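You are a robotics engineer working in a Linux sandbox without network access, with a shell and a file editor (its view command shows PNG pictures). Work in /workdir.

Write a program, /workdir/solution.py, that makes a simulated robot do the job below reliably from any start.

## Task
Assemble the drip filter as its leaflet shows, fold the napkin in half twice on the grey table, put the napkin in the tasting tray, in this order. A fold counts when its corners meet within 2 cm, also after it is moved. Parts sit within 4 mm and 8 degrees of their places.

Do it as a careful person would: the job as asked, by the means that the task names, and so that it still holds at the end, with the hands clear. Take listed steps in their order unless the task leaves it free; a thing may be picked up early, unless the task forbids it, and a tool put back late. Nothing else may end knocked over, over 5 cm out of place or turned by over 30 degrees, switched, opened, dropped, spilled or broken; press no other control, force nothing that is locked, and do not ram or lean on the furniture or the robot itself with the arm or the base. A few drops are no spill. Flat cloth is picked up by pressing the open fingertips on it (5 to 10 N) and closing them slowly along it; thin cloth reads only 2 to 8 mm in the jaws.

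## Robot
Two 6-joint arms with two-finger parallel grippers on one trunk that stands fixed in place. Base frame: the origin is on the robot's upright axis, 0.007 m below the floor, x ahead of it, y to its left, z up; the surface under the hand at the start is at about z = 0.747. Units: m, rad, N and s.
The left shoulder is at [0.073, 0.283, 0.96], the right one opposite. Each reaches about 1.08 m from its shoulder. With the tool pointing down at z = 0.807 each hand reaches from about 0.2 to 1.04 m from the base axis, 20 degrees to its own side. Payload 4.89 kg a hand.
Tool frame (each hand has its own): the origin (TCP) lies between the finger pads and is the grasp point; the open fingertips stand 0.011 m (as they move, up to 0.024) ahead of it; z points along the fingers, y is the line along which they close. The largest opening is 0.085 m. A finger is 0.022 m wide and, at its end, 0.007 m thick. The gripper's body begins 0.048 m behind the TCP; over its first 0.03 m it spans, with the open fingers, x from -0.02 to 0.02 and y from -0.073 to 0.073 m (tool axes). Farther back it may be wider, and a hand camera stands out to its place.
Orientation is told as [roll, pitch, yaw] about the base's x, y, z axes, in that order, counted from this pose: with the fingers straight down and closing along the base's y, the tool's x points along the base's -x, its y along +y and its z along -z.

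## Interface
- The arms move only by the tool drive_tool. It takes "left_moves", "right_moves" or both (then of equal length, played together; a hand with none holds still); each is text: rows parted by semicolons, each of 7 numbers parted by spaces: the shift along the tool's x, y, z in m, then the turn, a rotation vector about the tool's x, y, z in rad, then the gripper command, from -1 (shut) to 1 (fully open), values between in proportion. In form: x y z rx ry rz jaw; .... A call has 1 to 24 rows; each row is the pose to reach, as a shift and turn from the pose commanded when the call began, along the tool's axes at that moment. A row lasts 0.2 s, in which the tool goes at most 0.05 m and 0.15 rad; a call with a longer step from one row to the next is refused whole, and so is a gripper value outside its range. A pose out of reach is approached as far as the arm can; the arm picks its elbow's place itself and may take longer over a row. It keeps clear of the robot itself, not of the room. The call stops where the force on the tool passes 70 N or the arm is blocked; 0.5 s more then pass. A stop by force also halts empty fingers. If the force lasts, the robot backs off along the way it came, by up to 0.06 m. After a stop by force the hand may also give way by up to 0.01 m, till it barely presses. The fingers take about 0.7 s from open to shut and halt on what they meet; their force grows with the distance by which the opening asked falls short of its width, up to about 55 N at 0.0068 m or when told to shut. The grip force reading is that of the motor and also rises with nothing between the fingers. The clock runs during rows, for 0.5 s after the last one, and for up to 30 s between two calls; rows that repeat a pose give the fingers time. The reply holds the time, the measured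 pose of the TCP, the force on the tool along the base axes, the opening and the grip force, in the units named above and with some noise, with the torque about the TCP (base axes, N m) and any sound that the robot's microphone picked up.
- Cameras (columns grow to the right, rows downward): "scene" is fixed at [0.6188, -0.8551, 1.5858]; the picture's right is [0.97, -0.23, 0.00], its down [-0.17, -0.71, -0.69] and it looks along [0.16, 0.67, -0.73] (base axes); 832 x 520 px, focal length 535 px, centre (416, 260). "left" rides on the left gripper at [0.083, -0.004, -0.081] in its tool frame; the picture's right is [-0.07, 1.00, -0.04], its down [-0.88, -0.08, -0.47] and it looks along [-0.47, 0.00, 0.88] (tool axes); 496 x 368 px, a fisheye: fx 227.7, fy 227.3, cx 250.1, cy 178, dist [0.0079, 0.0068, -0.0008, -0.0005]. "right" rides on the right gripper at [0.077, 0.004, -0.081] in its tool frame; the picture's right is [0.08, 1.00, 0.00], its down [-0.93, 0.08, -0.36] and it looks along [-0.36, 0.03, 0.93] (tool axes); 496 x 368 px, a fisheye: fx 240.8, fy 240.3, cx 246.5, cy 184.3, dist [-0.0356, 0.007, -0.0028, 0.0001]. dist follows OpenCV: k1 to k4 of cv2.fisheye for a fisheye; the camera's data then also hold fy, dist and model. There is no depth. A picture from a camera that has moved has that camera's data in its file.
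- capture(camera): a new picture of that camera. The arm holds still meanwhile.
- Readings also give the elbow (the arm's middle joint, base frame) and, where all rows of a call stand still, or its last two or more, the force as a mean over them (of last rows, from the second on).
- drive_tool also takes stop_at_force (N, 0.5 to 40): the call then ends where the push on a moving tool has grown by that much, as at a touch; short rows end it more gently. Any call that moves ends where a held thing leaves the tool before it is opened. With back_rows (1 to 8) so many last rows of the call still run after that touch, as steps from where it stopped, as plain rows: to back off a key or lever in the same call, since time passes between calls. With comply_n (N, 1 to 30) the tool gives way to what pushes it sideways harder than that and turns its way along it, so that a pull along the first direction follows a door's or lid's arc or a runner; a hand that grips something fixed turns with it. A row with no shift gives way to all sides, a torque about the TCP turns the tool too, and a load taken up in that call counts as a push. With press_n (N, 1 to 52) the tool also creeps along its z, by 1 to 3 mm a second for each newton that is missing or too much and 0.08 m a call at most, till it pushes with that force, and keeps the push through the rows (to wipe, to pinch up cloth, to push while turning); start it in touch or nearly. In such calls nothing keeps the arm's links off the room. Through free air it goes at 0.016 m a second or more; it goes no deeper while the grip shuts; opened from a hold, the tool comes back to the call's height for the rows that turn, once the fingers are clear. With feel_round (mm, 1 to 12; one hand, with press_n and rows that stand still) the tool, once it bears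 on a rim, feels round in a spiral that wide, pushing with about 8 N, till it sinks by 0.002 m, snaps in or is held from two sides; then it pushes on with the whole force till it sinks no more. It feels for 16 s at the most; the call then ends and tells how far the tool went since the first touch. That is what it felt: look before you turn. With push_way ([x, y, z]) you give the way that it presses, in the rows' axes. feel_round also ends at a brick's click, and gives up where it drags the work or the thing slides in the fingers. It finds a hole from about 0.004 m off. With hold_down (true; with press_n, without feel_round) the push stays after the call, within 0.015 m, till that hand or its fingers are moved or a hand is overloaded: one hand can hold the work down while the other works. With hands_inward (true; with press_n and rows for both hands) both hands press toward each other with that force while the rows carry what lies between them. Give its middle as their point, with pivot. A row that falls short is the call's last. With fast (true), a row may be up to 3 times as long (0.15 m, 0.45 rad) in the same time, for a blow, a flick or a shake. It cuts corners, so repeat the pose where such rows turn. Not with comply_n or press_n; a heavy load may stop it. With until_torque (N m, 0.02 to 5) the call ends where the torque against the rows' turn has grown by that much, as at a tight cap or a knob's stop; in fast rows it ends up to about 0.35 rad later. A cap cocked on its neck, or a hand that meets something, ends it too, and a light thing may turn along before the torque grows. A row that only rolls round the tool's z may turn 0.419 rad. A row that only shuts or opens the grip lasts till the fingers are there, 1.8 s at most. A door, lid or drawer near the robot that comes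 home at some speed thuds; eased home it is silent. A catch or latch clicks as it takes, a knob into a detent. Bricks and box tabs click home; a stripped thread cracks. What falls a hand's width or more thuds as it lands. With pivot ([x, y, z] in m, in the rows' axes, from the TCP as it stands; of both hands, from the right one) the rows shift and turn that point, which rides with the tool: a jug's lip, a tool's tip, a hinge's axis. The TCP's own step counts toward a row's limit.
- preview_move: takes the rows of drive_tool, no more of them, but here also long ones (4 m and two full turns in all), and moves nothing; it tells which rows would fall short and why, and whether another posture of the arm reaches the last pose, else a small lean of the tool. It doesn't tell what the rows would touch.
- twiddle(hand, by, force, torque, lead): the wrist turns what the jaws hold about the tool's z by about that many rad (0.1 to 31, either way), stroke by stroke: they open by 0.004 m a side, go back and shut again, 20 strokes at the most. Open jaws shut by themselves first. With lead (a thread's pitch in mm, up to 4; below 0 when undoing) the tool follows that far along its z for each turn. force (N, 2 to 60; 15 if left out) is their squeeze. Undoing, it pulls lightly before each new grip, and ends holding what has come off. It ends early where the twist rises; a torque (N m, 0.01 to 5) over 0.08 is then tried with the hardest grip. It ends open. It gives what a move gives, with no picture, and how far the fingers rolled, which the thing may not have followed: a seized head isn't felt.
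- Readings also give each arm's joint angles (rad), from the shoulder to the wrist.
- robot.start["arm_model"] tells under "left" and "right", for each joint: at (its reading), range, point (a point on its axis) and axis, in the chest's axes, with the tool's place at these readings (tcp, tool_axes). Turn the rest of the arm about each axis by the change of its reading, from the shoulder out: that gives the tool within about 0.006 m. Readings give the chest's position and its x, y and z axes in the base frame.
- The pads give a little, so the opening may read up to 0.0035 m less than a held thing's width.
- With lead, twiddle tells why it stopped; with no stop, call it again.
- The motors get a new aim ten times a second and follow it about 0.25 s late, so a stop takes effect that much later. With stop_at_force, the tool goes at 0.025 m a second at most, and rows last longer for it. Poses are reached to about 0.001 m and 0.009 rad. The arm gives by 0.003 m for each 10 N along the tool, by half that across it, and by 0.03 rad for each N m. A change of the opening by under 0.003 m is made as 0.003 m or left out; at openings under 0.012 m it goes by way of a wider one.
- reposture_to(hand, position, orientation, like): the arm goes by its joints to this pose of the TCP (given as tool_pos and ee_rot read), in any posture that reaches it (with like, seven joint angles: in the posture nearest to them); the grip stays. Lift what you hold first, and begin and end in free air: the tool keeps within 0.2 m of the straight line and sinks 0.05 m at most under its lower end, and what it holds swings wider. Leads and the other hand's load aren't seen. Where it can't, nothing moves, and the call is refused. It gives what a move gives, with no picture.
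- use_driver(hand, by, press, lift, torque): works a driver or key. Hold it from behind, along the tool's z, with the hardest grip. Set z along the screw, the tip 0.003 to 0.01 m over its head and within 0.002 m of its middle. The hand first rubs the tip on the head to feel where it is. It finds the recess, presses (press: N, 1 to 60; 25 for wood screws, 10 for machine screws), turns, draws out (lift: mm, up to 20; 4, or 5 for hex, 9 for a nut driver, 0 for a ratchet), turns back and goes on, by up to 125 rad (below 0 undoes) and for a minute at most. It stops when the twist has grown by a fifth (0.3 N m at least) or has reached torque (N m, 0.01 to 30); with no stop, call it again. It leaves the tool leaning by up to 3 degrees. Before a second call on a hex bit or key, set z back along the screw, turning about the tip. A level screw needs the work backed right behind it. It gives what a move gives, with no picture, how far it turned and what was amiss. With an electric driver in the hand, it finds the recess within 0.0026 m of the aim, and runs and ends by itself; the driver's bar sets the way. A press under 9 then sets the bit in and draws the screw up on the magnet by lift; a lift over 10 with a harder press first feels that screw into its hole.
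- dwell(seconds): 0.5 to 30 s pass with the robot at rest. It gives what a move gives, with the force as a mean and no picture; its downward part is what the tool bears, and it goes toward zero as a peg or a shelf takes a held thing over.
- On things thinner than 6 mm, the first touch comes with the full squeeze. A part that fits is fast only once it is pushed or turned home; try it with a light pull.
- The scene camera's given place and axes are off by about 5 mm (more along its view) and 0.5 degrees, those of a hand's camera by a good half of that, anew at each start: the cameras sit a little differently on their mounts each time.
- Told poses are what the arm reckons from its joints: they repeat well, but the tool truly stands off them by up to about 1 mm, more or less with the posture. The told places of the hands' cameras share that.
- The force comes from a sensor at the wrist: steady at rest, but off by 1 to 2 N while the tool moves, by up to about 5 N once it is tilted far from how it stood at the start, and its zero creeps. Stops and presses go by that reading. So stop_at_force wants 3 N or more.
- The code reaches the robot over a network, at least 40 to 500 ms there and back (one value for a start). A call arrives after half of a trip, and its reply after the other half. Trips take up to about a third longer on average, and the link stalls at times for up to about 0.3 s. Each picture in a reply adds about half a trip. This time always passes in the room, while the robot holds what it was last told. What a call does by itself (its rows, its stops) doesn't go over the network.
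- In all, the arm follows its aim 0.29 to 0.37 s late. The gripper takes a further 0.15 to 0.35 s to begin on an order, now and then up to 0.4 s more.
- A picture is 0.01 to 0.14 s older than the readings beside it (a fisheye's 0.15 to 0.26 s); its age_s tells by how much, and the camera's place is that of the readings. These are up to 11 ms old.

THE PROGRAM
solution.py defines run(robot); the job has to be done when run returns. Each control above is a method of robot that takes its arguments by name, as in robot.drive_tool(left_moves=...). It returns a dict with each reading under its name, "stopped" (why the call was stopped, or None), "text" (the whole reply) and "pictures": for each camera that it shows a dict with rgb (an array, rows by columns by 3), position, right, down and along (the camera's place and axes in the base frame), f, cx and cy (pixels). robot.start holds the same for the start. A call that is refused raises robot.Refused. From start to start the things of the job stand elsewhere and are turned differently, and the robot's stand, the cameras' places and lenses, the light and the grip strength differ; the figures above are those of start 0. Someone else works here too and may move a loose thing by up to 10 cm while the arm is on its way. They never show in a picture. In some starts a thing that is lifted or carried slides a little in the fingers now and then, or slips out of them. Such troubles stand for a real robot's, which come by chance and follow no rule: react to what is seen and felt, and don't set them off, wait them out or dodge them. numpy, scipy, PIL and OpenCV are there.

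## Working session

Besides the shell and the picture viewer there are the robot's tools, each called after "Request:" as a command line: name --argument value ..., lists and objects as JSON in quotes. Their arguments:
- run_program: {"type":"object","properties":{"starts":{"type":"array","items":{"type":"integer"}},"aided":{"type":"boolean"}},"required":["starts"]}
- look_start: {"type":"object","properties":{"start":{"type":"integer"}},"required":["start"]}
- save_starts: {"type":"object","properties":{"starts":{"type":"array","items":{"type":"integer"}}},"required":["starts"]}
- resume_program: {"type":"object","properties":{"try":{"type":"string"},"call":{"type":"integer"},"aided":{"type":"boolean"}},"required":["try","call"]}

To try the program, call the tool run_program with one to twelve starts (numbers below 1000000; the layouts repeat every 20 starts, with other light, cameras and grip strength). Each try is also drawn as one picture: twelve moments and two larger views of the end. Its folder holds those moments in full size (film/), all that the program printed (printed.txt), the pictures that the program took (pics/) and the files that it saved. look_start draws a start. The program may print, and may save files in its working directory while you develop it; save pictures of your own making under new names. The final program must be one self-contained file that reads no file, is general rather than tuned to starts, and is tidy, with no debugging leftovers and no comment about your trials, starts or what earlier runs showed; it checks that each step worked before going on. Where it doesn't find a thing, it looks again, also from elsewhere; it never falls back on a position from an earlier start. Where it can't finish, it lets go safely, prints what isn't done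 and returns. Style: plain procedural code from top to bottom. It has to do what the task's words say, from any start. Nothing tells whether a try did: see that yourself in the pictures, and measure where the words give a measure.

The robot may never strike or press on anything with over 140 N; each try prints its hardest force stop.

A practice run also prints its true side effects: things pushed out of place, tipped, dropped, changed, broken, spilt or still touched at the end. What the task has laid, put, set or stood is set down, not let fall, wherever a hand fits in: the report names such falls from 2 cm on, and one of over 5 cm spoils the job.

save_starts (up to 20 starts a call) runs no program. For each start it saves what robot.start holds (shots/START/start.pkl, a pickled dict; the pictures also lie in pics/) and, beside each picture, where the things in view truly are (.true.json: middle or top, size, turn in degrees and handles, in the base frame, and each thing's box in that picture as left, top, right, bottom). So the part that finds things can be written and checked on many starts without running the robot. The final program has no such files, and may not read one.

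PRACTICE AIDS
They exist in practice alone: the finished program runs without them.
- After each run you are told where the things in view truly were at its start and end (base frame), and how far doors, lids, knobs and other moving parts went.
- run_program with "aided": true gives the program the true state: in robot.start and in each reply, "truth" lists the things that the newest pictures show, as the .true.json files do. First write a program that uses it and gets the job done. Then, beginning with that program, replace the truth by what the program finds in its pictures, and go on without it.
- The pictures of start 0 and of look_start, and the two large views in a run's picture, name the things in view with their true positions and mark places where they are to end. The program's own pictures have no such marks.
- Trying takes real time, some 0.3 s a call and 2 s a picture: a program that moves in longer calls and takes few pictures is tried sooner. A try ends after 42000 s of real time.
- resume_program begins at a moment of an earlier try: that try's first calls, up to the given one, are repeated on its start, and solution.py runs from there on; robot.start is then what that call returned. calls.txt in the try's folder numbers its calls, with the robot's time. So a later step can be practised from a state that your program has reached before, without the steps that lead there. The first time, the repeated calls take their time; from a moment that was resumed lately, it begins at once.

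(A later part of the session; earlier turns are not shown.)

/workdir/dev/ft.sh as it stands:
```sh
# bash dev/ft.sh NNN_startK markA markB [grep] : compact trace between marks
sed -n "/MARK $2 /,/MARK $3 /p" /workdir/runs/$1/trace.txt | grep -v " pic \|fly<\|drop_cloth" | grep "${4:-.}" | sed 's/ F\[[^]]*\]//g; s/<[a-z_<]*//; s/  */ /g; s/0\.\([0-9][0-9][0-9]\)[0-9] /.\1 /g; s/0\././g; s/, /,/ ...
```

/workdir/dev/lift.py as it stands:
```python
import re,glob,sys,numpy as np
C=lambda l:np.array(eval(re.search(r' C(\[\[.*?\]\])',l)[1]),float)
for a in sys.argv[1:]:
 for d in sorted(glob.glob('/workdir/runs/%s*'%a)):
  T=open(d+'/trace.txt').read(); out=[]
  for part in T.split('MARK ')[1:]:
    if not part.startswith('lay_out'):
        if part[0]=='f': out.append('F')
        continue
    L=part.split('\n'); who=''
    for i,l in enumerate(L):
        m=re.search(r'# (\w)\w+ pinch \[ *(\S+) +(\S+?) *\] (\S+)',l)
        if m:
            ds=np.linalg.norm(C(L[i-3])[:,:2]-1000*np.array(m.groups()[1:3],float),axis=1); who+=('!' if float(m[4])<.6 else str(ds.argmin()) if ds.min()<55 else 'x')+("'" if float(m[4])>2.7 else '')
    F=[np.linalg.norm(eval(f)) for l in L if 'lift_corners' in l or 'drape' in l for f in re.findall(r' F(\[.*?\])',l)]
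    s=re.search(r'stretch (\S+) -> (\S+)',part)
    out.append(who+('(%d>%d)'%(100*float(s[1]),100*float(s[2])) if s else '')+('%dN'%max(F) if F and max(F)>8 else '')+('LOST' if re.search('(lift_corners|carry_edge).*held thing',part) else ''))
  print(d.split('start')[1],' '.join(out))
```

```bash
cd /workdir && grep -n "" runs/044_start102/trace.txt | tail -75 | head -52 | sed 's/ C\[\[.*//' | cut -c1-220; ls runs/044_start102 runs/044_start102/film | head -40; tail -30 runs/044_start102/calls.txt | cut -c1-400
```

```text
1273:1015 2878s feel_down<slide<slide_out_by_corners L [ 0.11   -0.2831  0.0247] g0.0201 F[-0.1, -0.2, 1.0]
1274:1016 2881s glide<fly<slide R [ 0.1071 -0.5335  0.0514] g0.0205 F[0.3, 0.3, -0.4]
1275:1017 2884s feel_down<slide<slide_out_by_corners R [ 0.1081 -0.5336  0.0254] g0.0205 F[-0.5, 0.6, 1.1]
1276:1018 2888s slide<slide_out_by_corners<serve_napkin L [ 0.0217 -0.235   0.0246] g0.0201 F[1.1, -0.3, 3.9] R [ 0.0214 -0.4858  0.0252] g0.0205 F[-0.1, -1.6, 4.1]
1277:1019 2889s slide<slide_out_by_corners<serve_napkin L [ 0.0212 -0.2342  0.0729] g0.0201 F[0.1, 0.4, -0.6] R [ 0.0211 -0.486   0.0733] g0.0205 F[-0.6, -0.2, -0.6]
1278:MARK fold_over0 1019 [[-10, -521, -14], [214, -503, 6], [204, -237, 0], [-4, -202, -16]]
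1279:1020 2894s glide<fly<grip_edge R [-0.0274 -0.5012  0.0859] g0.0604 F[-0.9, -1.2, -1.3]
1280:1021 2899s glide<fly<grip_edge L [-0.0277 -0.2185  0.0853] g0.0607 F[0.6, -2.3, -2.6]
1281:1022 2900s grip_edge<fold_over<wrapped L [-0.0274 -0.2186  0.0103] g0.0607 F[0.7, -1.8, -2.1] R [-0.0271 -0.5018  0.0097] g0.0604 F[-1.1, -0.8, -1.2]
1282:1023 2902s grip_edge<fold_over<wrapped L [-0.0061 -0.2187  0.0335] g0.0502 F[0.3, -2.4, -2.6] R [-0.0065 -0.5016  0.0341] g0.0502 F[-0.2, -1.9, -1.4]
1283:1024 2905s grip_edge<fold_over<wrapped L [-0.0222 -0.2185  0.0164] g0.0013 F[0.2, -2.3, -2.3] R [-0.0218 -0.5013  0.0178] g0.0017 F[-1.3, -0.8, 2.3]
1284:  # shut [0.0017, 0.0013]
1285:1025 2908s grip_edge<fold_over<wrapped L [ 0.0494 -0.2213  0.215 ] g0.0013 F[0.1, -1.0, -1.7] R [ 0.0501 -0.4988  0.2132] g0.0017 F[-1.2, -0.9, -1.8]
1286:1026 2910s carry_edge<lay_flat<trailing_edge L [ 0.0399 -0.2715  0.3545] g0.0013 F[0.3, 0.6, -0.3] R [ 0.0396 -0.5479  0.3545] g0.0017 F[0.1, -0.1, -0.1]
1287:1027 2913s carry_edge<drape<lay_flat L [ 0.0393 -0.2715  0.074 ] g0.0013 F[0.2, 0.7, 0.1] R [ 0.0386 -0.5492  0.0741] g0.0017 F[-0.9, 0.1, -0.9]
1288:1028 2916s carry_edge<drape<lay_flat L [ 0.3302 -0.2694  0.0618] g0.0013 F[0.2, -0.5, -0.8] R [ 0.3289 -0.5487  0.0616] g0.0017 F[-0.7, 0.6, -1.4]
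1289:1029 2920s carry_edge<trailing_edge<fold_over L [ 0.1599 -0.2715  0.1336] g0.0013 F[0.2, 0.1, -0.5] R [ 0.16   -0.5487  0.1335] g0.0017 F[-0.8, 0.3, -1.3]
1290:1030 pic 119 left look<look<trailing_edge
1291:1031 pic 120 right look<look<trailing_edge
1292:  # edge 0.298 straight 0.991 own 0.88 0.68 [ 0.0277 -0.2709] [ 0.0594 -0.5671] bulge 0.023 blunt 0.027
1293:1032 2922s carry_edge<lay_flat<trailing_edge L [ 0.0409 -0.2709  0.3545] g0.0013 F[0.9, 0.3, -1.5] R [ 0.0401 -0.5491  0.3541] g0.0017 F[0.0, 0.8, -1.5]
1294:1033 2925s carry_edge<drape<lay_flat L [ 0.0381 -0.2719  0.0745] g0.0013 F[0.3, 0.3, -0.9] R [ 0.0395 -0.547   0.0742] g0.0017 F[-0.7, 0.7, -0.7]
1295:1034 2928s carry_edge<drape<lay_flat L [ 0.3303 -0.27    0.0603] g0.0013 F[-0.3, 0.0, -0.6] R [ 0.329  -0.5499  0.0618] g0.0017 F[-0.5, 0.5, -1.3]
1296:1035 2929s drop_cloth<fold_over<wrapped L [ 0.331  -0.2696  0.0388] g0.0013 F[0.6, 0.5, -0.5] R [ 0.3288 -0.5499  0.0382] g0.0017 F[-0.1, 0.3, -0.9]
1297:1036 2931s drop_cloth<fold_over<wrapped L [ 0.3309 -0.2695  0.0388] g0.0304 F[0.7, 0.6, -0.4] R [ 0.3287 -0.5498  0.038 ] g0.0297 F[-0.4, 0.4, -1.1]
1298:1037 2932s drop_cloth<fold_over<wrapped L [ 0.3213 -0.2654  0.1285] g0.0304 F[0.2, -0.4, -1.0] R [ 0.3194 -0.5513  0.1279] g0.0297 F[-1.2, 0.0, -2.3]
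1299:1038 2936s glide<fly<park L [0.049  0.011  0.1295] g0.0653 F[0.6, 0.5, -0.3]
1300:1039 2939s glide<fly<park L [-0.1116  0.1725  0.3097] g0.0842 F[0.0, 0.2, -0.6]
1301:1040 2942s glide<fly<view_from R [ 0.21   -0.4866  0.1278] g0.0660 F[-1.1, -0.6, -1.0]
1302:1041 2945s glide<fly<view_from R [ 0.1511 -0.4528  0.3608] g0.0848 F[-1.2, 1.2, -1.4]
1303:1042 pic 121 right look<look<view_from
1304:  # edge 0.293 straight 0.980 own 0.85 0.68 [ 0.026  -0.2793] [ 0.0664 -0.5698] bulge 0.028 blunt 0.037
1305:  # area 0.102 merit 1.11 l [ 0.3455 -0.2483] 0.80 r [ 0.0248 -0.2781] 0.88
1306:MARK lay_out29 1042 [[368, -566, 2], [75, -572, 1], [28, -292, -1], [345, -252, 14]]
1307:1043 2953s glide<fly<park R [-0.239  -0.7825  0.3087] g0.0848 F[-0.3, 0.6, -0.9]
1308:1044 2957s glide<pinch_corner<<genexpr> L [ 0.0734 -0.0167  0.1254] g0.0653 F[0.2, -0.4, 0.0]
1309:1045 2961s glide<pinch_corner<<genexpr> L [ 0.3256 -0.276   0.116 ] g0.0337 F[0.3, -0.1, -0.8]
1310:1046 pic 122 left look<look<pinch_corner
1311:  # closer [-7.5 -7. ]
1312:1047 2962s pinch<pinch_corner<<genexpr> L [ 0.3109 -0.2619  0.0561] g0.0337 F[0.0, -0.9, -0.9]
1313:1048 2963s pinch<pinch_corner<<genexpr> L [ 0.3115 -0.2635  0.0372] g0.0337 F[0.2, -0.1, -0.9]
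1314:1049 2965s feel_down<pinch<pinch_corner L [ 0.3112 -0.2628  0.0257] g0.0337 F[0.3, 0.0, 0.7]
1315:1050 2974s pinch<pinch_corner<<genexpr> L [ 0.3121 -0.2633  0.0265] g0.0017 F[-0.3, -1.2, 8.2]
1316:1051 2976s pinch<pinch_corner<<genexpr> L [ 0.3101 -0.2626  0.0398] g0.0017 F[0.6, -0.6, -0.9]
1317:  # left pinch [ 0.3175 -0.2608] 1.7
1318:1052 2980s glide<pinch_corner<<genexpr> R [-0.1175 -0.5762  0.1248] g0.0627 F[-0.1, -0.7, -1.7]
1319:1053 2984s glide<pinch_corner<<genexpr> R [ 0.0458 -0.3009  0.1155] g0.0333 F[-0.9, -0.2, 0.0]
1320:1054 pic 123 right look<look<pinch_corner
1321:  # closer [17. 20.]
1322:1055 2986s pinch<pinch_corner<<genexpr> R [ 0.0604 -0.2839  0.0639] g0.0333 F[-0.4, 0.9, -0.7]
1323:1056 2987s pinch<pinch_corner<<genexpr> R [ 0.0603 -0.2839  0.0638] g0.0333 F[-0.5, 0.9, -0.7]
1324:1057 2988s feel_down<pinch<pinch_corner R [ 0.0602 -0.2836  0.0622] g0.0333 F[0.0, 0.6, -1.2]
runs/044_start102:
calls.txt
film
film.png
log.pkl
marks.pkl
pics
printed.txt
solution.py
trace.txt

runs/044_start102/film:
00_0s.png
01_59s.png
02_146s.png
03_243s.png
04_417s.png
05_667s.png
06_1026s.png
07_1284s.png
08_1585s.png
09_1960s.png
10_2552s.png
11_3014s.png
1044 2957.0 s drive_tool
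1045 2961.2 s drive_tool
1046 2961.2 s capture
1047 2962.4 s drive_tool
1048 2963.4 s drive_tool
1049 2965.3 s drive_tool
1050 2974.5 s drive_tool
1051 2976.2 s drive_tool
1052 2980.2 s drive_tool
1053 2984.4 s drive_tool
1054 2984.5 s capture
1055 2985.7 s drive_tool
1056 2986.6 s drive_tool
1057 2987.8 s drive_tool
1058 2989.0 s drive_tool
1059 2989.9 s drive_tool
1060 2991.1 s drive_tool
1061 2992.7 s drive_tool
1062 2993.7 s drive_tool
1063 2994.8 s drive_tool
1064 2996.0 s drive_tool
1065 2996.9 s drive_tool
1066 2998.8 s drive_tool
1067 2999.8 s drive_tool
1068 3001.5 s drive_tool
1069 3003.3 s drive_tool
1070 3005.2 s drive_tool
1071 3006.8 s drive_tool
1072 3010.6 s drive_tool
1073 3014.2 s drive_tool
```

```bash
cd /workdir && grep "MARK\|  #" runs/044_start101/trace.txt | tail -42 | cut -c1-200; python3 dev/lift.py 044 | cut -c1-330
```

```text
MARK lay_out24 938 [[277, -262, 25], [83, -357, 18], [144, -563, 1], [258, -546, 21]]
  # closer [0.5 4. ]
  # right pinch [ 0.1674 -0.572 ] 1.6
  # edge 0.300 straight 0.947 own 0.65 0.78 [ 0.2002 -0.3667] [ 0.2433 -0.6637] bulge 0.047 blunt 0.017
  # area 0.032 merit 0.14 r [ 0.2423 -0.6641] 0.23 l [ 0.1725 -0.5004] 0.01
MARK lay_out25 954 [[171, -504, 2], [215, -430, 48], [241, -662, 17], [185, -391, 4]]
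  # closer [-5.  8.]
  # right pinch [ 0.2573 -0.6376] 0.8
  # closer [-1.5  1.5]
  # left pinch [ 0.1985 -0.4849] 1.6
  # edge 0.271 straight 0.968 own 0.86 0.88 [ 0.115  -0.1734] [ 0.0126 -0.4245] bulge 0.011 blunt 0.033
  # area 0.066 merit 0.14 r [ 0.0136 -0.4235] 0.39 l [ 0.1146 -0.1761] 0.02
MARK lay_out26 984 [[10, -427, 14], [251, -493, 10], [218, -318, 6], [139, -168, 6]]
  # closer [1.  0.5]
  # right pinch [ 0.0406 -0.4   ] 1.6
  # closer [-7.5 -6. ]
  # left pinch [ 0.1301 -0.1966] 1.6
  # stretch 0.222 -> 0.223
  # edge 0.314 straight 0.997 own 0.95 0.85 [ 0.072  -0.2416] [ 0.0735 -0.5554] bulge 0.010 blunt 0.008
  # side 0.318
  # edge 0.318 straight 0.999 own 0.93 0.85 [ 0.0719 -0.236 ] [ 0.0735 -0.5544] bulge 0.009 blunt 0.009
MARK fold_over1 1022 [[298, -522, 8], [-14, -514, -11], [-18, -209, -4], [186, -262, 12]]
  # shut [0.0016, 0.0016]
  # edge 0.317 straight 0.976 own 0.85 1.00 [ 0.0499 -0.2621] [ 0.0233 -0.5777] bulge 0.015 blunt 0.024
  # edge 0.315 straight 0.993 own 0.90 1.00 [ 0.0499 -0.2629] [ 0.0319 -0.5773] bulge 0.015 blunt 0.018
  # side 0.318
  # edge 0.320 straight 0.990 own 0.83 1.00 [ 0.0515 -0.2592] [ 0.0285 -0.578 ] bulge 0.013 blunt 0.019
MARK fold_over2 1056 [[-26, -520, -1], [301, -498, 11], [285, -186, 10], [-14, -216, -17]]
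  # shut [0.0016, 0.0011]
  # edge 0.323 straight 1.000 own 1.00 1.00 [ 0.0409 -0.2364] [ 0.0279 -0.5588] bulge 0.009 blunt 0.006
  # sides [0.3246 0.155  0.3288 0.1582] of 0.157 0.315 area 1.05
  # sides [0.1582 0.3246 0.155  0.3288] of 0.157 0.315 area 1.05
  # edge 0.160 straight 1.000 own 1.00 0.99 [ 0.0128 -0.2868] [ 0.0188 -0.4469] bulge 0.002 blunt 0.005
MARK fold_over3 1088 [[314, -434, 11], [305, -440, 0], [-17, -436, -13], [7, -436, 3]]
  # shut [0.0016, 0.0019]
  # edge 0.146 straight 0.998 own 1.00 1.00 [ 0.039  -0.3185] [ 0.027 -0.464] bulge 0.002 blunt 0.004
  # sides [0.1661 0.1655 0.1633 0.1603] of 0.157 0.157 area 1.10
MARK put_in_tray0 1111 [[24, -463, 2], [47, -474, 10], [27, -464, 3], [54, -463, 14]]
  # edge 0.168 straight 0.999 own 1.00 0.99 [ 0.0232 -0.2743] [ 0.0211 -0.4419] bulge 0.003 blunt 0.007
  # shut [0.0032]
  # sides [0.1627 0.1686 0.165  0.1611] of 0.157 0.157 area 1.11
MARK end 1140 [[176, -891, 7], [199, -896, 15], [179, -890, 8], [208, -886, 18]]
100 x!3'(9>9) 1x(21>32) 03(23>24) 2!! 2!3(24>25) 1!xLOST !0'1(20>23) 2!1(20>21) 01(24>28)LOST 32'(22>32)LOST 2x(10>12) 01(26>39) 21(20>23) F F
101 3 3 !32(18>19) !x!1(18>19) 20(20>37) 3 3 21(18>22) 1!! 1'!! 2'0(24>31) x0(15>19) 1'2(18>23) 10(22>25) 32(16>30) 01(25>25) F 01(24>25) 12(12>18) 3'0(13>24) 30(21>31) 20(17>18) 30(20>28) 3'0(24>26) !3!! 2 20 03(22>22) F F F
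102 !31(18>30) 32(21>27) !1!2(18>26) 10(24>20) 23(21>21)25N !03(21>17)28N !2 23(22>23)8N 31(20>36) 2!! 2'1(19>20) !! 23(22>26) 23(23>23) !2'3(19>21) 30LOST 2 03(12>22) 3x 10(12>15) x0(9>11) 20(30>40) 32(21>27) 23(25>28) 03 1!0(12>14) 30(22>27) 0!3(23>23) 12(26>26) F 3!!
103 30(23>30) !32(10>10) 0!1(16>25) F F
104 !30'(14>16) 2x(15>19) 2!! 12(19>26) 2'3(24>26) F F F
105 !32(18>24) F F F F F
106 !32(20>26) F F !x'x38NLOST   1 !2' 2!0(22>37) 3x(24>24) 2!3(26>28) 2!1(26>27) 30(25>26) 1!0(25>26) !21(19>18) !30(23>26) F F F
107 !30(15>22) 20LOST x2(28>34) 23(10>13) !2!1(21>21) x'0(22>25) 03LOST 1x'(22>27) F F
108    x0(9>20) 2!1(19>19) 23(24>40)LOST 2 3'x(10>15) 2!! 2!! !0 12(14>24) !3!2(22>24) 30(26>27) 0!! 0!1(24>25) 21(25>28) F F
109 !x0(14>24) 2!3(19>27) 10(25>28) 2!3(15>20) F F F F F
110 x3(12>13)17N 1!3(18>38)LOST xx(27>32) F F F
111 30(15>27) F 30(26>28) F F F F
```

```bash
cd /workdir && python3 dev/lift.py 043 | cut -c1-330;  python3 dev/lift.py 042 | cut -c1-330; bash dev/ft.sh 044_start101 fold_over2 put_in_tray0 | cut -c1-200
```

```text
87 30(16>30) !2!0(20>40) !x1(23>24) 30(27>29) F F F
88 
89 x0(14>34) 1!0(28>28) F F F F
90 x323NLOST x2(12>15) 12(24>26) F 21(25>27) F 21(28>29) F F 3!1(29>30) 21(28>30) 23(25>28) F F F F
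91 30(15>26) !30(27>28) F 23LOST x 30(21>27) F 23(27>21)59N 21(20>25) !31'(11>24) 21(23>25) F F F F F 30(29>30) F F F F F F
92 0'2(18>30) 30(25>29) 23(22>25) 1!2(24>27) 10(24>25) 3!! 2'1(24>26) 3238NLOST 01(12>12) 3x(18>27) 21(24>27) F 21(27>29) F 3229NLOST 03(23>24) F F
93 3!2'LOST 3x'(5>8) !2x(14>20) !1!2LOST 12(24>25) F F F
94 30(15>18) 21(24>32) 3!0(26>27) F 30(26>30) F F F F F
95 3 2!1(14>27) F F F
96 3 3!x(26>29) F F
97 30(16>21) !20(20>33) 21(27>29) F F F F
98 30(13>22) 32(22>23) 1!2(24>25) 23(27>29) 1!0(25>27) F F
67 31(17>36) 32(21>29) !21(26>27) 10(29>29) F F
73 !32(20>27) F F F
76 30(16>29) F 30(26>27) F 30(26>27) F F F F F
77 30(16>23) 32(22>25) 1 12(28>29) F F F F
78 30(13>27) 3!2(23>26) 1!2(24>25) 10(29>30) F F F
80 30(16>24) 23(21>40) 21(14>31) F F F F
81 30(17>31) 3!2(24>25) 21(24>31) F F F
82 31(19>33) 2!3(22>28) 12(25>26) F F F F
83 30'(23>29) F F F F F F
84 3 21' 2!1 01(14>30) 12(22>25) 10(22>22) 30(23>23) 32(28>31)LOST 3!0(10>7)58N x'3(13>21) 3 32(22>31) F F F F
85 3!2(19>27) 03(26>27) F F F
86 3!2(21>28) F F F F F
MARK fold_over2 1056 [[-26,-520,-1],[301,-498,11],[285,-186,10],[-14,-216,-17]]
1059 grip_edge L [-.027 -.221 .0093] g.060 R [-.027 -.499 .0092] g.060 C[[-26,-520,-1],[301,-498,11],[285,-186,10],[-14,-216,-17]] 
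1060 grip_edge L [-.006 -.220 .0339] g.050 R [-.005 -.500 .0343] g.050 C[[-22,-518,20],[301,-498,11],[285,-186,10],[-13,-222,16]] 
1061 grip_edge L [-.022 -.220 .0168] g.001 R [-.022 -.500 .0171] g.001 C[[-25,-519,18],[300,-496,11],[279,-183,10],[-22,-236,17]] 
 # shut [.0016,.0011]
1062 grip_edge L [ .049 -.222 .2152] g.001 R [ .049 -.496 .2142] g.001 C[[48,-515,217],[243,-503,12],[230,-192,11],[50,-238,215]] 
1063 carry_edge L [ .04 -.273 .3542] g.001 R [ .040 -.546 .3545] g.001 C[[40,-566,358],[33,-560,28],[31,-245,37],[41,-289,354]] 
1064 carry_edge L [ .038 -.273 .0739] g.001 R [ .038 -.545 .0738] g.001 C[[39,-564,77],[37,-560,-233],[47,-250,-225],[40,-289,74]] 
1065 carry_edge L [ .302 -.269 .0983] g.001 R [ .311 -.548 .0953] g.001 C[[312,-567,98],[31,-558,0],[40,-239,0],[301,-284,102]] 
1066 carry_edge L [ .159 -.273 .1327] g.001 R [ .160 -.547 .1344] g.001 C[[161,-566,138],[31,-558,0],[40,-239,0],[159,-290,133]] 
 # edge .323 straight 1.000 own 1.00 1.00 [ .040 -.2364] [ .027 -.5588] bulge .009 blunt .006
1069 lay_edge_on L [ .043 -.260 .0294] g.001 R [ .031 -.535 .0286] g.001 C[[28,-554,31],[30,-559,0],[38,-239,0],[42,-276,30]] 
1070 lay_edge_on L [ .016 -.26 .0419] g.025 R [ .005 -.534 .0417] g.025 C[[34,-568,11],[30,-559,0],[38,-238,0],[41,-269,5]] 
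 # sides [.324 .155 .328 .1582] of .157 .315 area 1.05
 # sides [.158 .324 .155 .3288] of .157 .315 area 1.05
1080 feel_down R [ .113 -.398 .0125] g.085 C[[33,-567,12],[30,-559,0],[38,-238,0],[41,-269,5]] touch
1081 slide R [ .176 -.359 .0123] g.085 C[[352,-428,11],[342,-434,0],[20,-445,0],[51,-441,5]] 
1082 slide R [ .176 -.359 .0606] g.085 C[[353,-428,10],[342,-434,0],[20,-445,0],[51,-441,5]] 
 # edge .160 straight 1.000 own 1.00 .99 [ .012 -.2868] [ .018 -.4469] bulge .002 blunt .005
1086 feel_down R [ .076 -.364 .0125] g.085 C[[353,-428,10],[342,-434,0],[21,-445,0],[51,-443,6]] touch
1087 slide R [ .037 -.359 .0123] g.085 C[[315,-434,11],[305,-440,0],[-16,-436,-13],[9,-437,4]] 
1088 slide R [ .036 -.359 .0608] g.085 C[[314,-434,11],[305,-440,0],[-17,-436,-13],[7,-436,3]] 
MARK fold_over3 1088 [[314,-434,11],[305,-440,0],[-17,-436,-13],[7,-436,3]]
1092 grip_edge L [-.034 -.299 .0053] g.061 R [-.031 -.42 .005] g.059 C[[314,-434,11],[305,-440,0],[-17,-436,-13],[7,-436,3]] 
1093 grip_edge L [-.008 -.298 .0341] g.050 R [-.006 -.420 .0352] g.050 C[[314,-434,11],[305,-440,0],[-19,-437,15],[10,-434,9]] 
1094 grip_edge L [-.024 -.294 .0181] g.001 R [-.021 -.419 .0182] g.001 C[[311,-433,11],[301,-438,0],[-19,-437,16],[8,-434,6]] 
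 # shut [.0016,.0019]
1095 grip_edge L [ .051 -.294 .2146] g.001 R [ .051 -.418 .2121] g.001 C[[257,-436,8],[245,-441,0],[53,-436,209],[72,-432,184]] 
1096 carry_edge L [ .040 -.345 .3559] g.001 R [ .039 -.469 .354 ] g.001 C[[45,-458,0],[29,-483,26],[40,-487,351],[46,-484,318]] 
1097 carry_edge L [ .039 -.344 .0766] g.001 R [ .038 -.468 .0737] g.001 C[[15,-455,-260],[-23,-475,-236],[39,-486,71],[48,-480,36]] 
1098 carry_edge L [ .269 -.342 .1531] g.001 R [ .277 -.468 .1487] g.001 C[[25,-462,3],[51,-472,16],[279,-485,146],[285,-483,113]] 
1099 carry_edge L [ .160 -.344 .1365] g.001 R [ .159 -.468 .1347] g.001 C[[25,-462,3],[51,-471,16],[160,-486,132],[169,-484,101]] 
 # edge .146 straight .998 own 1.00 1.00 [ .039 -.3185] [ .027 -.464] bulge .002 blunt .004
1102 lay_edge_on L [ .038 -.321 .0279] g.001 R [ .031 -.444 .0283] g.001 C[[25,-463,3],[49,-472,13],[32,-462,27],[57,-462,17]] 
1103 lay_edge_on L [ .008 -.320 .0415] g.024 R [ .001 -.442 .0418] g.024 C[[24,-463,2],[47,-474,10],[27,-464,3],[54,-463,14]] 
 # sides [.166 .165 .163 .1603] of .157 .157 area 1.10
MARK put_in_tray0 1111 [[24,-463,2],[47,-474,10],[27,-464,3],[54,-463,14]]
```

```bash
cd /workdir && cat dev/lift.py; grep -B3 "stretch" runs/044_start10[128]/trace.txt | grep -A1 "carry_edge<lift_corners.*stopped" | sed 's/runs.044_start//; s/.trace.txt//; s/<[a-z_<]*//; s/  */ /g; s/0\.\([0-9][0-9][0-9]\)[0-9] /.\1 /g; s/0\././g; s/, /,/g; s/stopped in//; s/the force on the tool changed//' | grep -v "^--" | cut -c1-270 | head -50
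```

```text
import re,glob,sys,numpy as np
C=lambda l:np.array(eval(re.search(r' C(\[\[.*?\]\])',l)[1]),float)
for a in sys.argv[1:]:
 for d in sorted(glob.glob('/workdir/runs/%s*'%a)):
  T=open(d+'/trace.txt').read(); out=[]
  for part in T.split('MARK ')[1:]:
    if not part.startswith('lay_out'):
        if part[0]=='f': out.append('F')
        continue
    L=part.split('\n'); who=''
    for i,l in enumerate(L):
        m=re.search(r'# (\w)\w+ pinch \[ *(\S+) +(\S+?) *\] (\S+)',l)
        if m:
            ds=np.linalg.norm(C(L[i-3])[:,:2]-1000*np.array(m.groups()[1:3],float),axis=1); who+=('!' if float(m[4])<.6 else str(ds.argmin()) if ds.min()<55 else 'x')+("'" if float(m[4])>2.7 else '')
    F=[np.linalg.norm(eval(f)) for l in L if 'lift_corners' in l or 'drape' in l for f in re.findall(r' F(\[.*?\])',l)]
    s=re.search(r'stretch (\S+) -> (\S+)',part)
    out.append(who+('(%d>%d)'%(100*float(s[1]),100*float(s[2])) if s else '')+('%dN'%max(F) if F and max(F)>8 else '')+('LOST' if re.search('(lift_corners|carry_edge).*held thing',part) else ''))
  print(d.split('start')[1],' '.join(out))
101-274 651s carry_edge L [ .049 -.311 .3565] g.001 F[.1,-1.9,-.9] R [ .050 -.522 .3559] g.001 F[.3,2.4,.2] C[[84,-442,128],[25,-371,47],[25,-301,340],[12,-534,345]]  row 3 (left hand):  by as much as was asked; the commanded pose now lies on the row's line,as far along
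101: # stretch .186 -> .198
101-314 789s carry_edge L [ .049 -.313 .3572] g.000 F[.6,-1.4,-.8] R [ .049 -.521 .3558] g.001 F[1.9,1.5,-1.1] C[[36,-429,80],[80,-322,325],[94,-504,314],[163,-425,236]]  row 3 (right hand):  by as much as was asked; the commanded pose now lies on the row's line,as far 
101: # stretch .180 -> .195
101-343 898s carry_edge L [ .049 -.280 .3544] g.001 F[.4,-.9,-.7] R [ .049 -.653 .3539] g.001 F[1.1,1.4,-.7] C[[46,-243,330],[87,-498,148],[55,-609,288],[69,-491,161]]  row 13 (left hand):  by as much as was asked; the commanded pose now lies on the row's line,as far al
101: # stretch .201 -> .370
101-409 1084s carry_edge L [ .049 -.307 .357 ] g.001 F[-.2,-1.0,-.8] R [ .050 -.541 .3567] g.001 F[.1,2.2,-.4] C[[93,-285,69],[35,-312,321],[48,-530,361],[33,-323,315]]  row 4 (left hand):  by as much as was asked; the commanded pose now lies on the row's line,as far al
101: # stretch .189 -> .223
101-495 1361s carry_edge L [ .05 -.29 .3553] g.001 F[.6,-1.1,-.8] R [ .049 -.612 .355 ] g.004 F[.0,1.6,-.5] C[[79,-273,292],[74,-396,334],[73,-614,361],[48,-406,350]]  row 10 (left hand):  by as much as was asked; the commanded pose now lies on the row's line,as far alo
101: # stretch .249 -> .317
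101-523 1441s carry_edge L [ .049 -.322 .3567] g.001 F[.2,.0,-.6] R [ .050 -.523 .3568] g.001 F[.1,1.8,-1.0] C[[45,-316,303],[41,-451,350],[28,-534,74],[38,-433,332]]  row 4 (left hand):  by as much as was asked; the commanded pose now lies on the row's line,as far alon
101: # stretch .154 -> .190
101-554 1527s carry_edge L [ .049 -.306 .3556] g.001 F[.7,-1.3,-1.0] R [ .050 -.552 .3561] g.003 F[.4,2.1,-.5] C[[40,-569,117],[75,-544,285],[63,-286,334],[94,-538,315]]  row 6 (left hand):  by as much as was asked; the commanded pose now lies on the row's line,as far a
101: # stretch .182 -> .237
101-586 1639s carry_edge L [ .049 -.300 .3553] g.001 F[1.3,.6,.0] R [ .050 -.561 .3557] g.001 F[.4,-.2,-1.1] C[[63,-296,346],[47,-401,86],[46,-464,184],[38,-566,315]]  row 6 (right hand):  by as much as was asked; the commanded pose now lies on the row's line,as far alo
101: # stretch .224 -> .252
101-616 1748s carry_edge L [ .050 -.294 .3552] g.001 F[-.1,-1.0,-.5] R [ .05 -.608 .3546] g.001 F[.1,1.4,-.9] C[[80,-471,84],[42,-262,235],[42,-412,225],[42,-558,352]]  row 11 (left hand):  by as much as was asked; the commanded pose now lies on the row's line,as far al
101: # stretch .167 -> .308
101-644 1844s carry_edge L [ .050 -.298 .3561] g.001 F[.3,-.9,-.5] R [ .050 -.560 .3565] g.001 F[.1,.7,-1.1] C[[29,-581,340],[33,-289,320],[95,-320,58],[60,-541,71]]  row 5 (left hand):  by as much as was asked; the commanded pose now lies on the row's line,as far along
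101: # stretch .259 -> .252
101-711 2062s carry_edge L [ .05 -.299 .3563] g.000 F[.4,-1.1,-.1] R [ .050 -.565 .3565] g.001 F[-.2,.2,-.2] C[[38,-593,339],[15,-289,314],[75,-297,41],[49,-584,57]]  row 6 (left hand):  by as much as was asked; the commanded pose now lies on the row's line,as far along
101: # stretch .247 -> .257
101-742 2166s carry_edge L [ .049 -.328 .3553] g.001 F[.7,.0,-.3] R [ .049 -.524 .3557] g.001 F[-.2,.0,-.6] C[[49,-433,121],[115,-359,153],[74,-340,337],[60,-526,323]]  row 6 (right hand):  by as much as was asked; the commanded pose now lies on the row's line,as far al
101: # stretch .125 -> .186
101-772 2270s carry_edge L [ .05 -.313 .3556] g.001 F[-.1,.6,-.1] R [ .05 -.562 .3564] g.004 F[-.9,.2,-.3] C[[49,-317,331],[58,-316,277],[107,-447,254],[47,-558,327]]  row 8 (right hand):  by as much as was asked; the commanded pose now lies on the row's line,as far alo
101: # stretch .137 -> .240
101-801 2362s carry_edge L [ .049 -.290 .3562] g.001 F[.5,-2.0,-.1] R [ .049 -.612 .3555] g.001 F[-.3,1.6,.0] C[[38,-344,319],[81,-293,266],[104,-443,243],[53,-608,334]]  row 11 (left hand):  by as much as was asked; the commanded pose now lies on the row's line,as far 
101: # stretch .215 -> .316
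101-829 2446s carry_edge L [ .049 -.318 .3564] g.001 F[1.1,-1.0,.0] R [ .049 -.513 .3557] g.001 F[-.6,1.1,-.9] C[[20,-375,181],[70,-300,266],[71,-463,174],[77,-582,245]]  row 3 (right hand):  by as much as was asked; the commanded pose now lies on the row's line,as far 
101: # stretch .173 -> .182
101-859 2550s carry_edge L [ .049 -.295 .3559] g.001 F[-.3,-.9,.3] R [ .049 -.591 .3553] g.002 F[-.3,.9,-.2] C[[34,-277,351],[60,-398,90],[63,-542,166],[50,-567,264]]  row 9 (left hand):  by as much as was asked; the commanded pose now lies on the row's line,as far alon
101: # stretch .208 -> .288
101-889 2633s carry_edge L [ .049 -.298 .3558] g.001 F[.5,-1.3,.5] R [ .049 -.574 .356 ] g.004 F[-.2,.9,-.9] C[[31,-283,360],[63,-387,80],[56,-554,142],[26,-564,285]]  row 7 (left hand):  by as much as was asked; the commanded pose now lies on the row's line,as far alon
101: # stretch .242 -> .267
101-1002 2987s carry_edge L [ .049 -.306 .3562] g.001 F[.3,-.1,.2] R [ .050 -.540 .3564] g.001 F[.3,-.4,-.4] C[[26,-562,352],[66,-546,71],[71,-262,68],[38,-287,331]]  row 4 (left hand):  by as much as was asked; the commanded pose now lies on the row's line,as far along
101: # stretch .222 -> .223
102-183 408s carry_edge L [ .050 -.293 .3551] g.002 F[1.3,-2.2,.0] R [ .050 -.600 .3558] g.001 F[-1.4,2.0,-.8] C[[65,-313,290],[92,-297,258],[81,-453,81],[26,-615,315]]  row 10 (left hand):  by as much as was asked; the commanded pose now lies on the row's line,as far a
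102: # stretch .186 -> .300
102-209 499s carry_edge L [ .049 -.297 .3558] g.001 F[.4,1.1,-.1] R [ .050 -.576 .3554] g.002 F[-.2,-.1,-1.0] C[[72,-466,84],[50,-289,55],[26,-276,339],[21,-592,322]]  row 7 (left hand):  by as much as was asked; the commanded pose now lies on the row's line,as far alon
102: # stretch .216 -> .270
102-246 618s carry_edge L [ .050 -.300 .3558] g.002 F[.7,-1.0,-.2] R [ .050 -.57 .356 ] g.000 F[.0,2.2,-.5] C[[26,-522,21],[31,-585,335],[44,-300,352],[121,-369,118]]  row 7 (left hand):  by as much as was asked; the commanded pose now lies on the row's line,as far alon
102: # stretch .187 -> .260
102-272 700s carry_edge L [ .066 -.494 .1524] g.000 F[.3,-.6,.1] R [ .269 -.526 .1593] g.001 F[.0,-.4,-1.2] C[[42,-507,131],[261,-532,132],[370,-361,0],[96,-296,8]]  row 1 (left hand): the arm was blocked (arm near the other arm); the commanded pose is now the measured 
102-273 701s carry_edge L [ .066 -.494 .1526] g.000 F[-.2,.1,.3] R [ .269 -.526 .1595] g.001 F[-.4,.1,-.8] C[[42,-507,131],[261,-532,132],[370,-361,0],[96,-296,9]]  row 1 (left hand): the arm was blocked (arm near the other arm); the commanded pose is now the measured o
102: # stretch .247 -> .206
102-303 796s carry_edge L [ .05 -.307 .3567] g.001 F[1.0,-1.1,-.3] R [ .049 -.536 .3561] g.001 F[.6,2.5,-1.3] C[[71,-325,86],[61,-404,211],[74,-533,312],[46,-296,311]]  row 4 (left hand):  by as much as was asked; the commanded pose now lies on the row's line,as far alo
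102: # stretch .213 -> .218
102-338 916s carry_edge L [ .049 -.315 .3586] g.002 F[.9,1.0,-.4] R [ .049 -.506 .3575] g.001 F[-.5,-.1,-1.0] C[[37,-515,349],[95,-509,92],[108,-363,106],[39,-334,340]]  row 1 (right hand):  by as much as was asked; the commanded pose now lies on the row's line,as far a
102: # stretch .218 -> .176
102-393 1058s carry_edge L [ .049 -.303 .3557] g.001 F[.4,-1.5,.7] R [ .049 -.549 .3555] g.002 F[-.6,2.3,-1.3] C[[81,-457,337],[96,-436,128],[59,-317,313],[51,-559,286]]  row 5 (right hand):  by as much as was asked; the commanded pose now lies on the row's line,as far 
```

```bash
cd /workdir && sed -n '/MARK lay_out0 /,/MARK lay_out3 /p' runs/044_start108/trace.txt | sed 's/ F\[[^]]*\]//g; s/<[a-z_<]*//; s/  */ /g; s/0\.\([0-9][0-9][0-9]\)[0-9] /.\1 /g; s/0\././g; s/, /,/g' | cut -c1-220 | head -50; grep -B3 "MARK lay_out0" runs/044_start108/trace.txt | cut -c1-200; echo; sed -n '/MARK put_in_tray0 /,/MARK lay_out5 /p' runs/044_start106/trace.txt | grep "MARK\|  #\|stopped\|put_in_tray<" | sed 's/ F\[[^]]*\]//g; s/<[a-z_<]*//; s/  */ /g; s/0\.\([0-9][0-9][0-9]\)[0-9] /.\1 /g; s/0\././g; s/, /,/g' | cut -c1-240 | head -60
```

```text
MARK lay_out0 181 [[239,-469,0],[354,-401,1],[403,-456,13],[230,-615,0]]
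182 404s glide R [-.093 -.750 .3285] g.085 C[[239,-469,0],[354,-401,1],[403,-456,13],[230,-615,0]] 
183 408s glide> L [-.014 .043 .1249] g.071 C[[239,-469,0],[354,-401,1],[403,-456,13],[230,-615,0]] 
184 412s glide> L [ .156 -.194 .1248] g.052 C[[239,-469,0],[354,-401,1],[403,-456,13],[230,-615,0]] 
185 416s glide> L [ .312 -.417 .1186] g.035 C[[239,-469,0],[354,-401,1],[403,-456,13],[230,-615,0]] 
186 pic 40 left look
 # closer [ 39.5 -44.5]
187 418s drop_cloth L [ .312 -.417 .1188] g.035 C[[239,-469,0],[354,-401,1],[403,-456,13],[230,-615,0]] 
188 420s drop_cloth L [ .312 -.417 .1187] g.030 C[[239,-469,0],[354,-401,1],[403,-456,13],[230,-615,0]] 
189 422s drop_cloth L [ .304 -.411 .2091] g.030 C[[239,-469,0],[354,-401,1],[403,-456,13],[230,-615,0]] 
190 427s glide L [ .070 -.083 .2092] g.058 C[[239,-469,0],[354,-401,1],[403,-456,13],[230,-615,0]] 
191 432s glide L [-.137 .214 .3284] g.084 C[[239,-469,0],[354,-401,1],[403,-456,13],[230,-615,0]] 
192 436s glide R [ .159 -.449 .3605] g.085 C[[239,-469,0],[354,-401,1],[403,-456,13],[230,-615,0]] 
193 pic 41 right look
 # edge .204 straight .928 own .74 .89 [ .212 -.4108] [ .229 -.6142] bulge .042 blunt .029
 # area .039 merit .25 l [ .349 -.4039] .90 r [ .178 -.5041] .74
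MARK lay_out1 193 [[239,-469,0],[354,-401,1],[403,-456,13],[230,-615,0]]
194 443s glide R [-.094 -.750 .3281] g.085 C[[239,-469,0],[354,-401,1],[403,-456,13],[230,-615,0]] 
195 448s glide> L [-.013 .042 .1249] g.070 C[[239,-469,0],[354,-401,1],[403,-456,13],[230,-615,0]] 
196 452s glide> L [ .154 -.195 .125 ] g.052 C[[239,-469,0],[354,-401,1],[403,-456,13],[230,-615,0]] 
197 456s glide> L [ .313 -.416 .1163] g.034 C[[239,-469,0],[354,-401,1],[403,-456,13],[230,-615,0]] 
198 pic 42 left look
 # closer [ 4.5 -43.5]
199 458s drop_cloth L [ .313 -.416 .1163] g.034 C[[239,-469,0],[354,-401,1],[403,-456,13],[230,-615,0]] 
200 460s drop_cloth L [ .313 -.416 .1163] g.030 C[[239,-469,0],[354,-401,1],[403,-456,13],[230,-615,0]] 
201 462s drop_cloth L [ .305 -.410 .206 ] g.030 C[[239,-469,0],[354,-401,1],[403,-456,13],[230,-615,0]] 
202 468s glide L [ .071 -.081 .2065] g.059 C[[239,-469,0],[354,-401,1],[403,-456,13],[230,-615,0]] 
203 473s glide L [-.137 .214 .3287] g.084 C[[239,-469,0],[354,-401,1],[403,-456,13],[230,-615,0]] 
204 477s glide R [ .161 -.451 .363 ] g.085 C[[239,-469,0],[354,-401,1],[403,-456,13],[230,-615,0]] 
205 pic 43 right look
 # edge .202 straight .924 own .77 .90 [ .211 -.4123] [ .229 -.614 ] bulge .042 blunt .031
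 # area .039 merit .15 l [ .349 -.4038] .91 r [ .178 -.5043] .77
MARK lay_out2 205 [[239,-469,0],[354,-401,1],[403,-456,13],[230,-615,0]]
206 484s glide R [-.093 -.751 .3275] g.085 C[[239,-469,0],[354,-401,1],[403,-456,13],[230,-615,0]] 
207 488s glide> L [-.013 .042 .1253] g.072 C[[239,-469,0],[354,-401,1],[403,-456,13],[230,-615,0]] 
208 493s glide> L [ .156 -.194 .1253] g.051 C[[239,-469,0],[354,-401,1],[403,-456,13],[230,-615,0]] 
209 497s glide> L [ .314 -.416 .1166] g.033 C[[239,-469,0],[354,-401,1],[403,-456,13],[230,-615,0]] 
210 pic 44 left look
 # closer [ 4. -44.5]
211 499s drop_cloth L [ .314 -.416 .1166] g.033 C[[239,-469,0],[354,-401,1],[403,-456,13],[230,-615,0]] 
212 501s drop_cloth L [ .314 -.416 .1166] g.030 C[[239,-469,0],[354,-401,1],[403,-456,13],[230,-615,0]] 
213 503s drop_cloth L [ .306 -.411 .2068] g.030 C[[239,-469,0],[354,-401,1],[403,-456,13],[230,-615,0]] 
214 508s glide L [ .071 -.082 .207 ] g.059 C[[239,-469,0],[354,-401,1],[403,-456,13],[230,-615,0]] 
215 514s glide L [-.138 .212 .3312] g.084 C[[239,-469,0],[354,-401,1],[403,-456,13],[230,-615,0]] 
216 518s glide R [ .159 -.449 .3608] g.085 C[[239,-469,0],[354,-401,1],[403,-456,13],[230,-615,0]] 
217 pic 45 right look
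 # edge .203 straight .924 own .76 .90 [ .210 -.4115] [ .229 -.6139] bulge .042 blunt .030
 # area .039 merit .19 l [ .257 -.3896] .21 r [ .177 -.5052] .84
MARK lay_out3 217 [[239,-469,0],[354,-401,1],[403,-456,13],[230,-615,0]]
181 pic 39 right look<look<view_from
  # edge 0.203 straight 0.925 own 0.76 0.90 [ 0.2116 -0.4117] [ 0.2298 -0.6142] bulge 0.042 blunt 0.031
  # area 0.039 merit 0.45 l [ 0.3501 -0.404 ] 0.90 r [ 0.1779 -0.5048] 0.80
MARK lay_out0 181 [[239, -469, 0], [354, -401, 1], [403, -456, 13], [230, -615, 0]]

MARK put_in_tray0 242 [[44,-490,1],[49,-489,4],[47,-488,2],[45,-485,2]]
251 587s feel_down R [ .109 -.407 .0135] g.085 C[[44,-490,1],[49,-489,4],[47,-488,2],[45,-485,2]] stopped in row 11 (right hand): the force on the tool changed by as much as was asked; the commanded pose now lies on the row's line,as far al
 # edge .164 straight 1.000 own 1.00 1.00 [ .019 -.2773] [ .019 -.4416] bulge .002 blunt .001
257 599s feel_down R [ .080 -.359 .0135] g.085 C[[20,-443,1],[25,-442,4],[24,-441,2],[21,-439,2]] stopped in row 11 (right hand): the force on the tool changed by as much as was asked; the commanded pose now lies on the row's line,as far al
261 610s grip_edge R [-.034 -.392 .0027] g.060 C[[-21,-444,-15],[-22,-442,-4],[-22,-440,-7],[-24,-439,-9]] 
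262 613s grip_edge R [-.005 -.392 .0336] g.049 C[[-26,-442,9],[-21,-442,9],[-23,-440,9],[-26,-438,10]] 
263 616s grip_edge R [-.022 -.391 .0186] g.003 C[[-29,-440,11],[-22,-441,16],[-23,-439,14],[-26,-437,12]] 
 # shut [.0036]
264 619s grip_edge R [ .050 -.391 .2119] g.003 C[[38,-438,208],[55,-441,213],[53,-440,212],[53,-438,213]] 
265 623s put_in_tray R [ .190 -.653 .2182] g.003 C[[171,-698,212],[188,-704,218],[186,-703,217],[186,-700,218]] 
266 627s put_in_tray R [ .311 -.880 .1901] g.003 C[[290,-924,184],[307,-931,191],[306,-928,190],[305,-926,191]] 
267 631s put_in_tray R [ .126 -.849 .0396] g.003 C[[105,-891,27],[120,-899,39],[119,-898,39],[119,-895,40]] 
268 633s put_in_tray R [ .126 -.850 .0467] g.022 C[[104,-894,25],[109,-896,26],[108,-895,26],[106,-891,27]] 
269 635s put_in_tray R [ .079 -.841 .1007] g.022 C[[99,-892,5],[105,-895,9],[103,-893,7],[100,-889,6]] 
 # sides [.145 .162 .154 .151 ] of .165 .165 area .88
 # sides [.151 .145 .162 .1544] of .165 .165 area .88
 # sides [.142 .162 .157 .1512] of .165 .165 area .89
 # sides [.151 .142 .162 .1571] of .165 .165 area .89
 # edge .136 straight .999 own .87 1.00 [ .138 -.7648] [ .105 -.8966] bulge .009 blunt .008
 # area .024 merit .32 r [ .293 -.7764] .39 l [ .140 -.7631] .85
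MARK lay_out1 273 [[99,-892,5],[105,-895,9],[103,-893,7],[100,-889,6]]
 # closer [-6.5 .5]
279 660s feel_down R [ .269 -.792 .032 ] g.033 C[[99,-890,5],[107,-892,9],[105,-891,7],[101,-887,6]] stopped in row 5 (right hand): the force on the tool changed by as much as was asked; the commanded pose now lies on the row's line,as far 
280 662s feel_down R [ .269 -.792 .0319] g.033 C[[99,-890,5],[107,-892,9],[105,-891,7],[101,-887,6]] stopped in row 3 (right hand): the force on the tool changed by as much as was asked; the commanded pose now lies on the row's line,as far 
282 672s pinch> R [ .268 -.792 .0421] g.000 C[[106,-889,5],[113,-891,9],[112,-889,7],[106,-886,7]] stopped in row 3 (right hand): the held thing left the tool; the commanded pose is now the measured one
 # right pinch [ .281 -.7829] .0
285 677s feel_down R [ .27 -.792 .0301] g.040 C[[106,-889,5],[113,-891,9],[112,-889,7],[106,-886,7]] stopped in row 5 (right hand): the force on the tool changed by as much as was asked; the commanded pose now lies on the row's line,as far 
286 679s feel_down R [ .27 -.792 .0301] g.040 C[[106,-889,5],[113,-891,9],[112,-889,7],[106,-886,7]] stopped in row 3 (right hand): the force on the tool changed by as much as was asked; the commanded pose now lies on the row's line,as far 
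 # right pinch [ .281 -.7829] 2.9
 # closer [15. 1.5]
294 698s feel_down L [ .156 -.772 .04 ] g.033 C[[109,-887,5],[119,-890,9],[116,-887,7],[110,-884,7]] stopped in row 3 (left hand): the force on the tool changed by as much as was asked; the commanded pose now lies on the row's line,as far a
295 700s feel_down L [ .155 -.772 .0326] g.033 C[[109,-887,5],[118,-891,9],[116,-887,7],[110,-884,7]] stopped in row 6 (left hand): the force on the tool changed by as much as was asked; the commanded pose now lies on the row's line,as far 
296 702s feel_down L [ .155 -.772 .0325] g.033 C[[110,-887,5],[119,-891,9],[116,-888,7],[110,-884,7]] stopped in row 3 (left hand): the force on the tool changed by as much as was asked; the commanded pose now lies on the row's line,as far 
 # left pinch [ .163 -.7806] 2.0
301 721s lift_corners L [ .072 -.456 .3188] g.000 R [ .125 -.588 .3212] g.002 C[[169,-494,145],[152,-650,163],[157,-628,155],[176,-562,126]] stopped in row 4 (left hand): the held thing left the tool; the commanded pose is now the measured 
 # edge .154 straight .994 own .76 .58 [ .101 -.6135] [ .153 -.7585] bulge .005 blunt .013
 # area .065 merit .16 r [ .152 -.7543] .00 l [ .096 -.6159] .28
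MARK lay_out2 313 [[190,-543,142],[92,-473,231],[123,-496,177],[166,-479,106]]
 # closer [-45. 39.]
 # edge .092 straight .899 own .88 .68 [ .183 -.6679] [ .217 -.7531] bulge .023 blunt .087
 # area .046 merit .32 r [ .168 -.691] .09 l [ .349 -.5294] .29
MARK lay_out3 322 [[193,-543,141],[110,-509,217],[120,-498,139],[179,-463,91]]
 # closer [-53.5 27. ]
 # edge .241 straight .793 own .58 .40 [ .240 -.6177] [ .330 -.8415] bulge .062 blunt .060
 # area .043 merit .15 r [ .202 -.6965] .17 l [ .373 -.5656] .02
MARK lay_out4 330 [[197,-540,143],[108,-512,221],[127,-483,143],[178,-444,106]]
 # closer [-42. -4.]
335 820s feel_down R [ .180 -.68 .0292] g.034 C[[249,-601,1],[167,-709,9],[133,-568,12],[203,-532,8]] stopped in row 5 (right hand): the force on the tool changed by as much as was asked; the commanded pose now lies on the row's line,as far
336 822s feel_down R [ .180 -.679 .0282] g.034 C[[250,-601,1],[170,-716,4],[131,-569,12],[204,-532,8]] stopped in row 4 (right hand): the force on the tool changed by as much as was asked; the commanded pose now lies on the row's line,as fa
337 823s feel_down R [ .180 -.679 .0282] g.034 C[[250,-601,1],[170,-716,4],[131,-569,12],[204,-532,8]] stopped in row 3 (right hand): the force on the tool changed by as much as was asked; the commanded pose now lies on the row's line,as fa
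 # right pinch [ .180 -.6805] 1.6
 # edge .167 straight .981 own .63 .63 [ .126 -.5701] [ .183 -.7276] bulge .022 blunt .031
 # area .022 merit .04 r [ .128 -.571] .32
MARK lay_out5 349 [[251,-600,1],[164,-710,6],[128,-564,12],[204,-532,8]]
```

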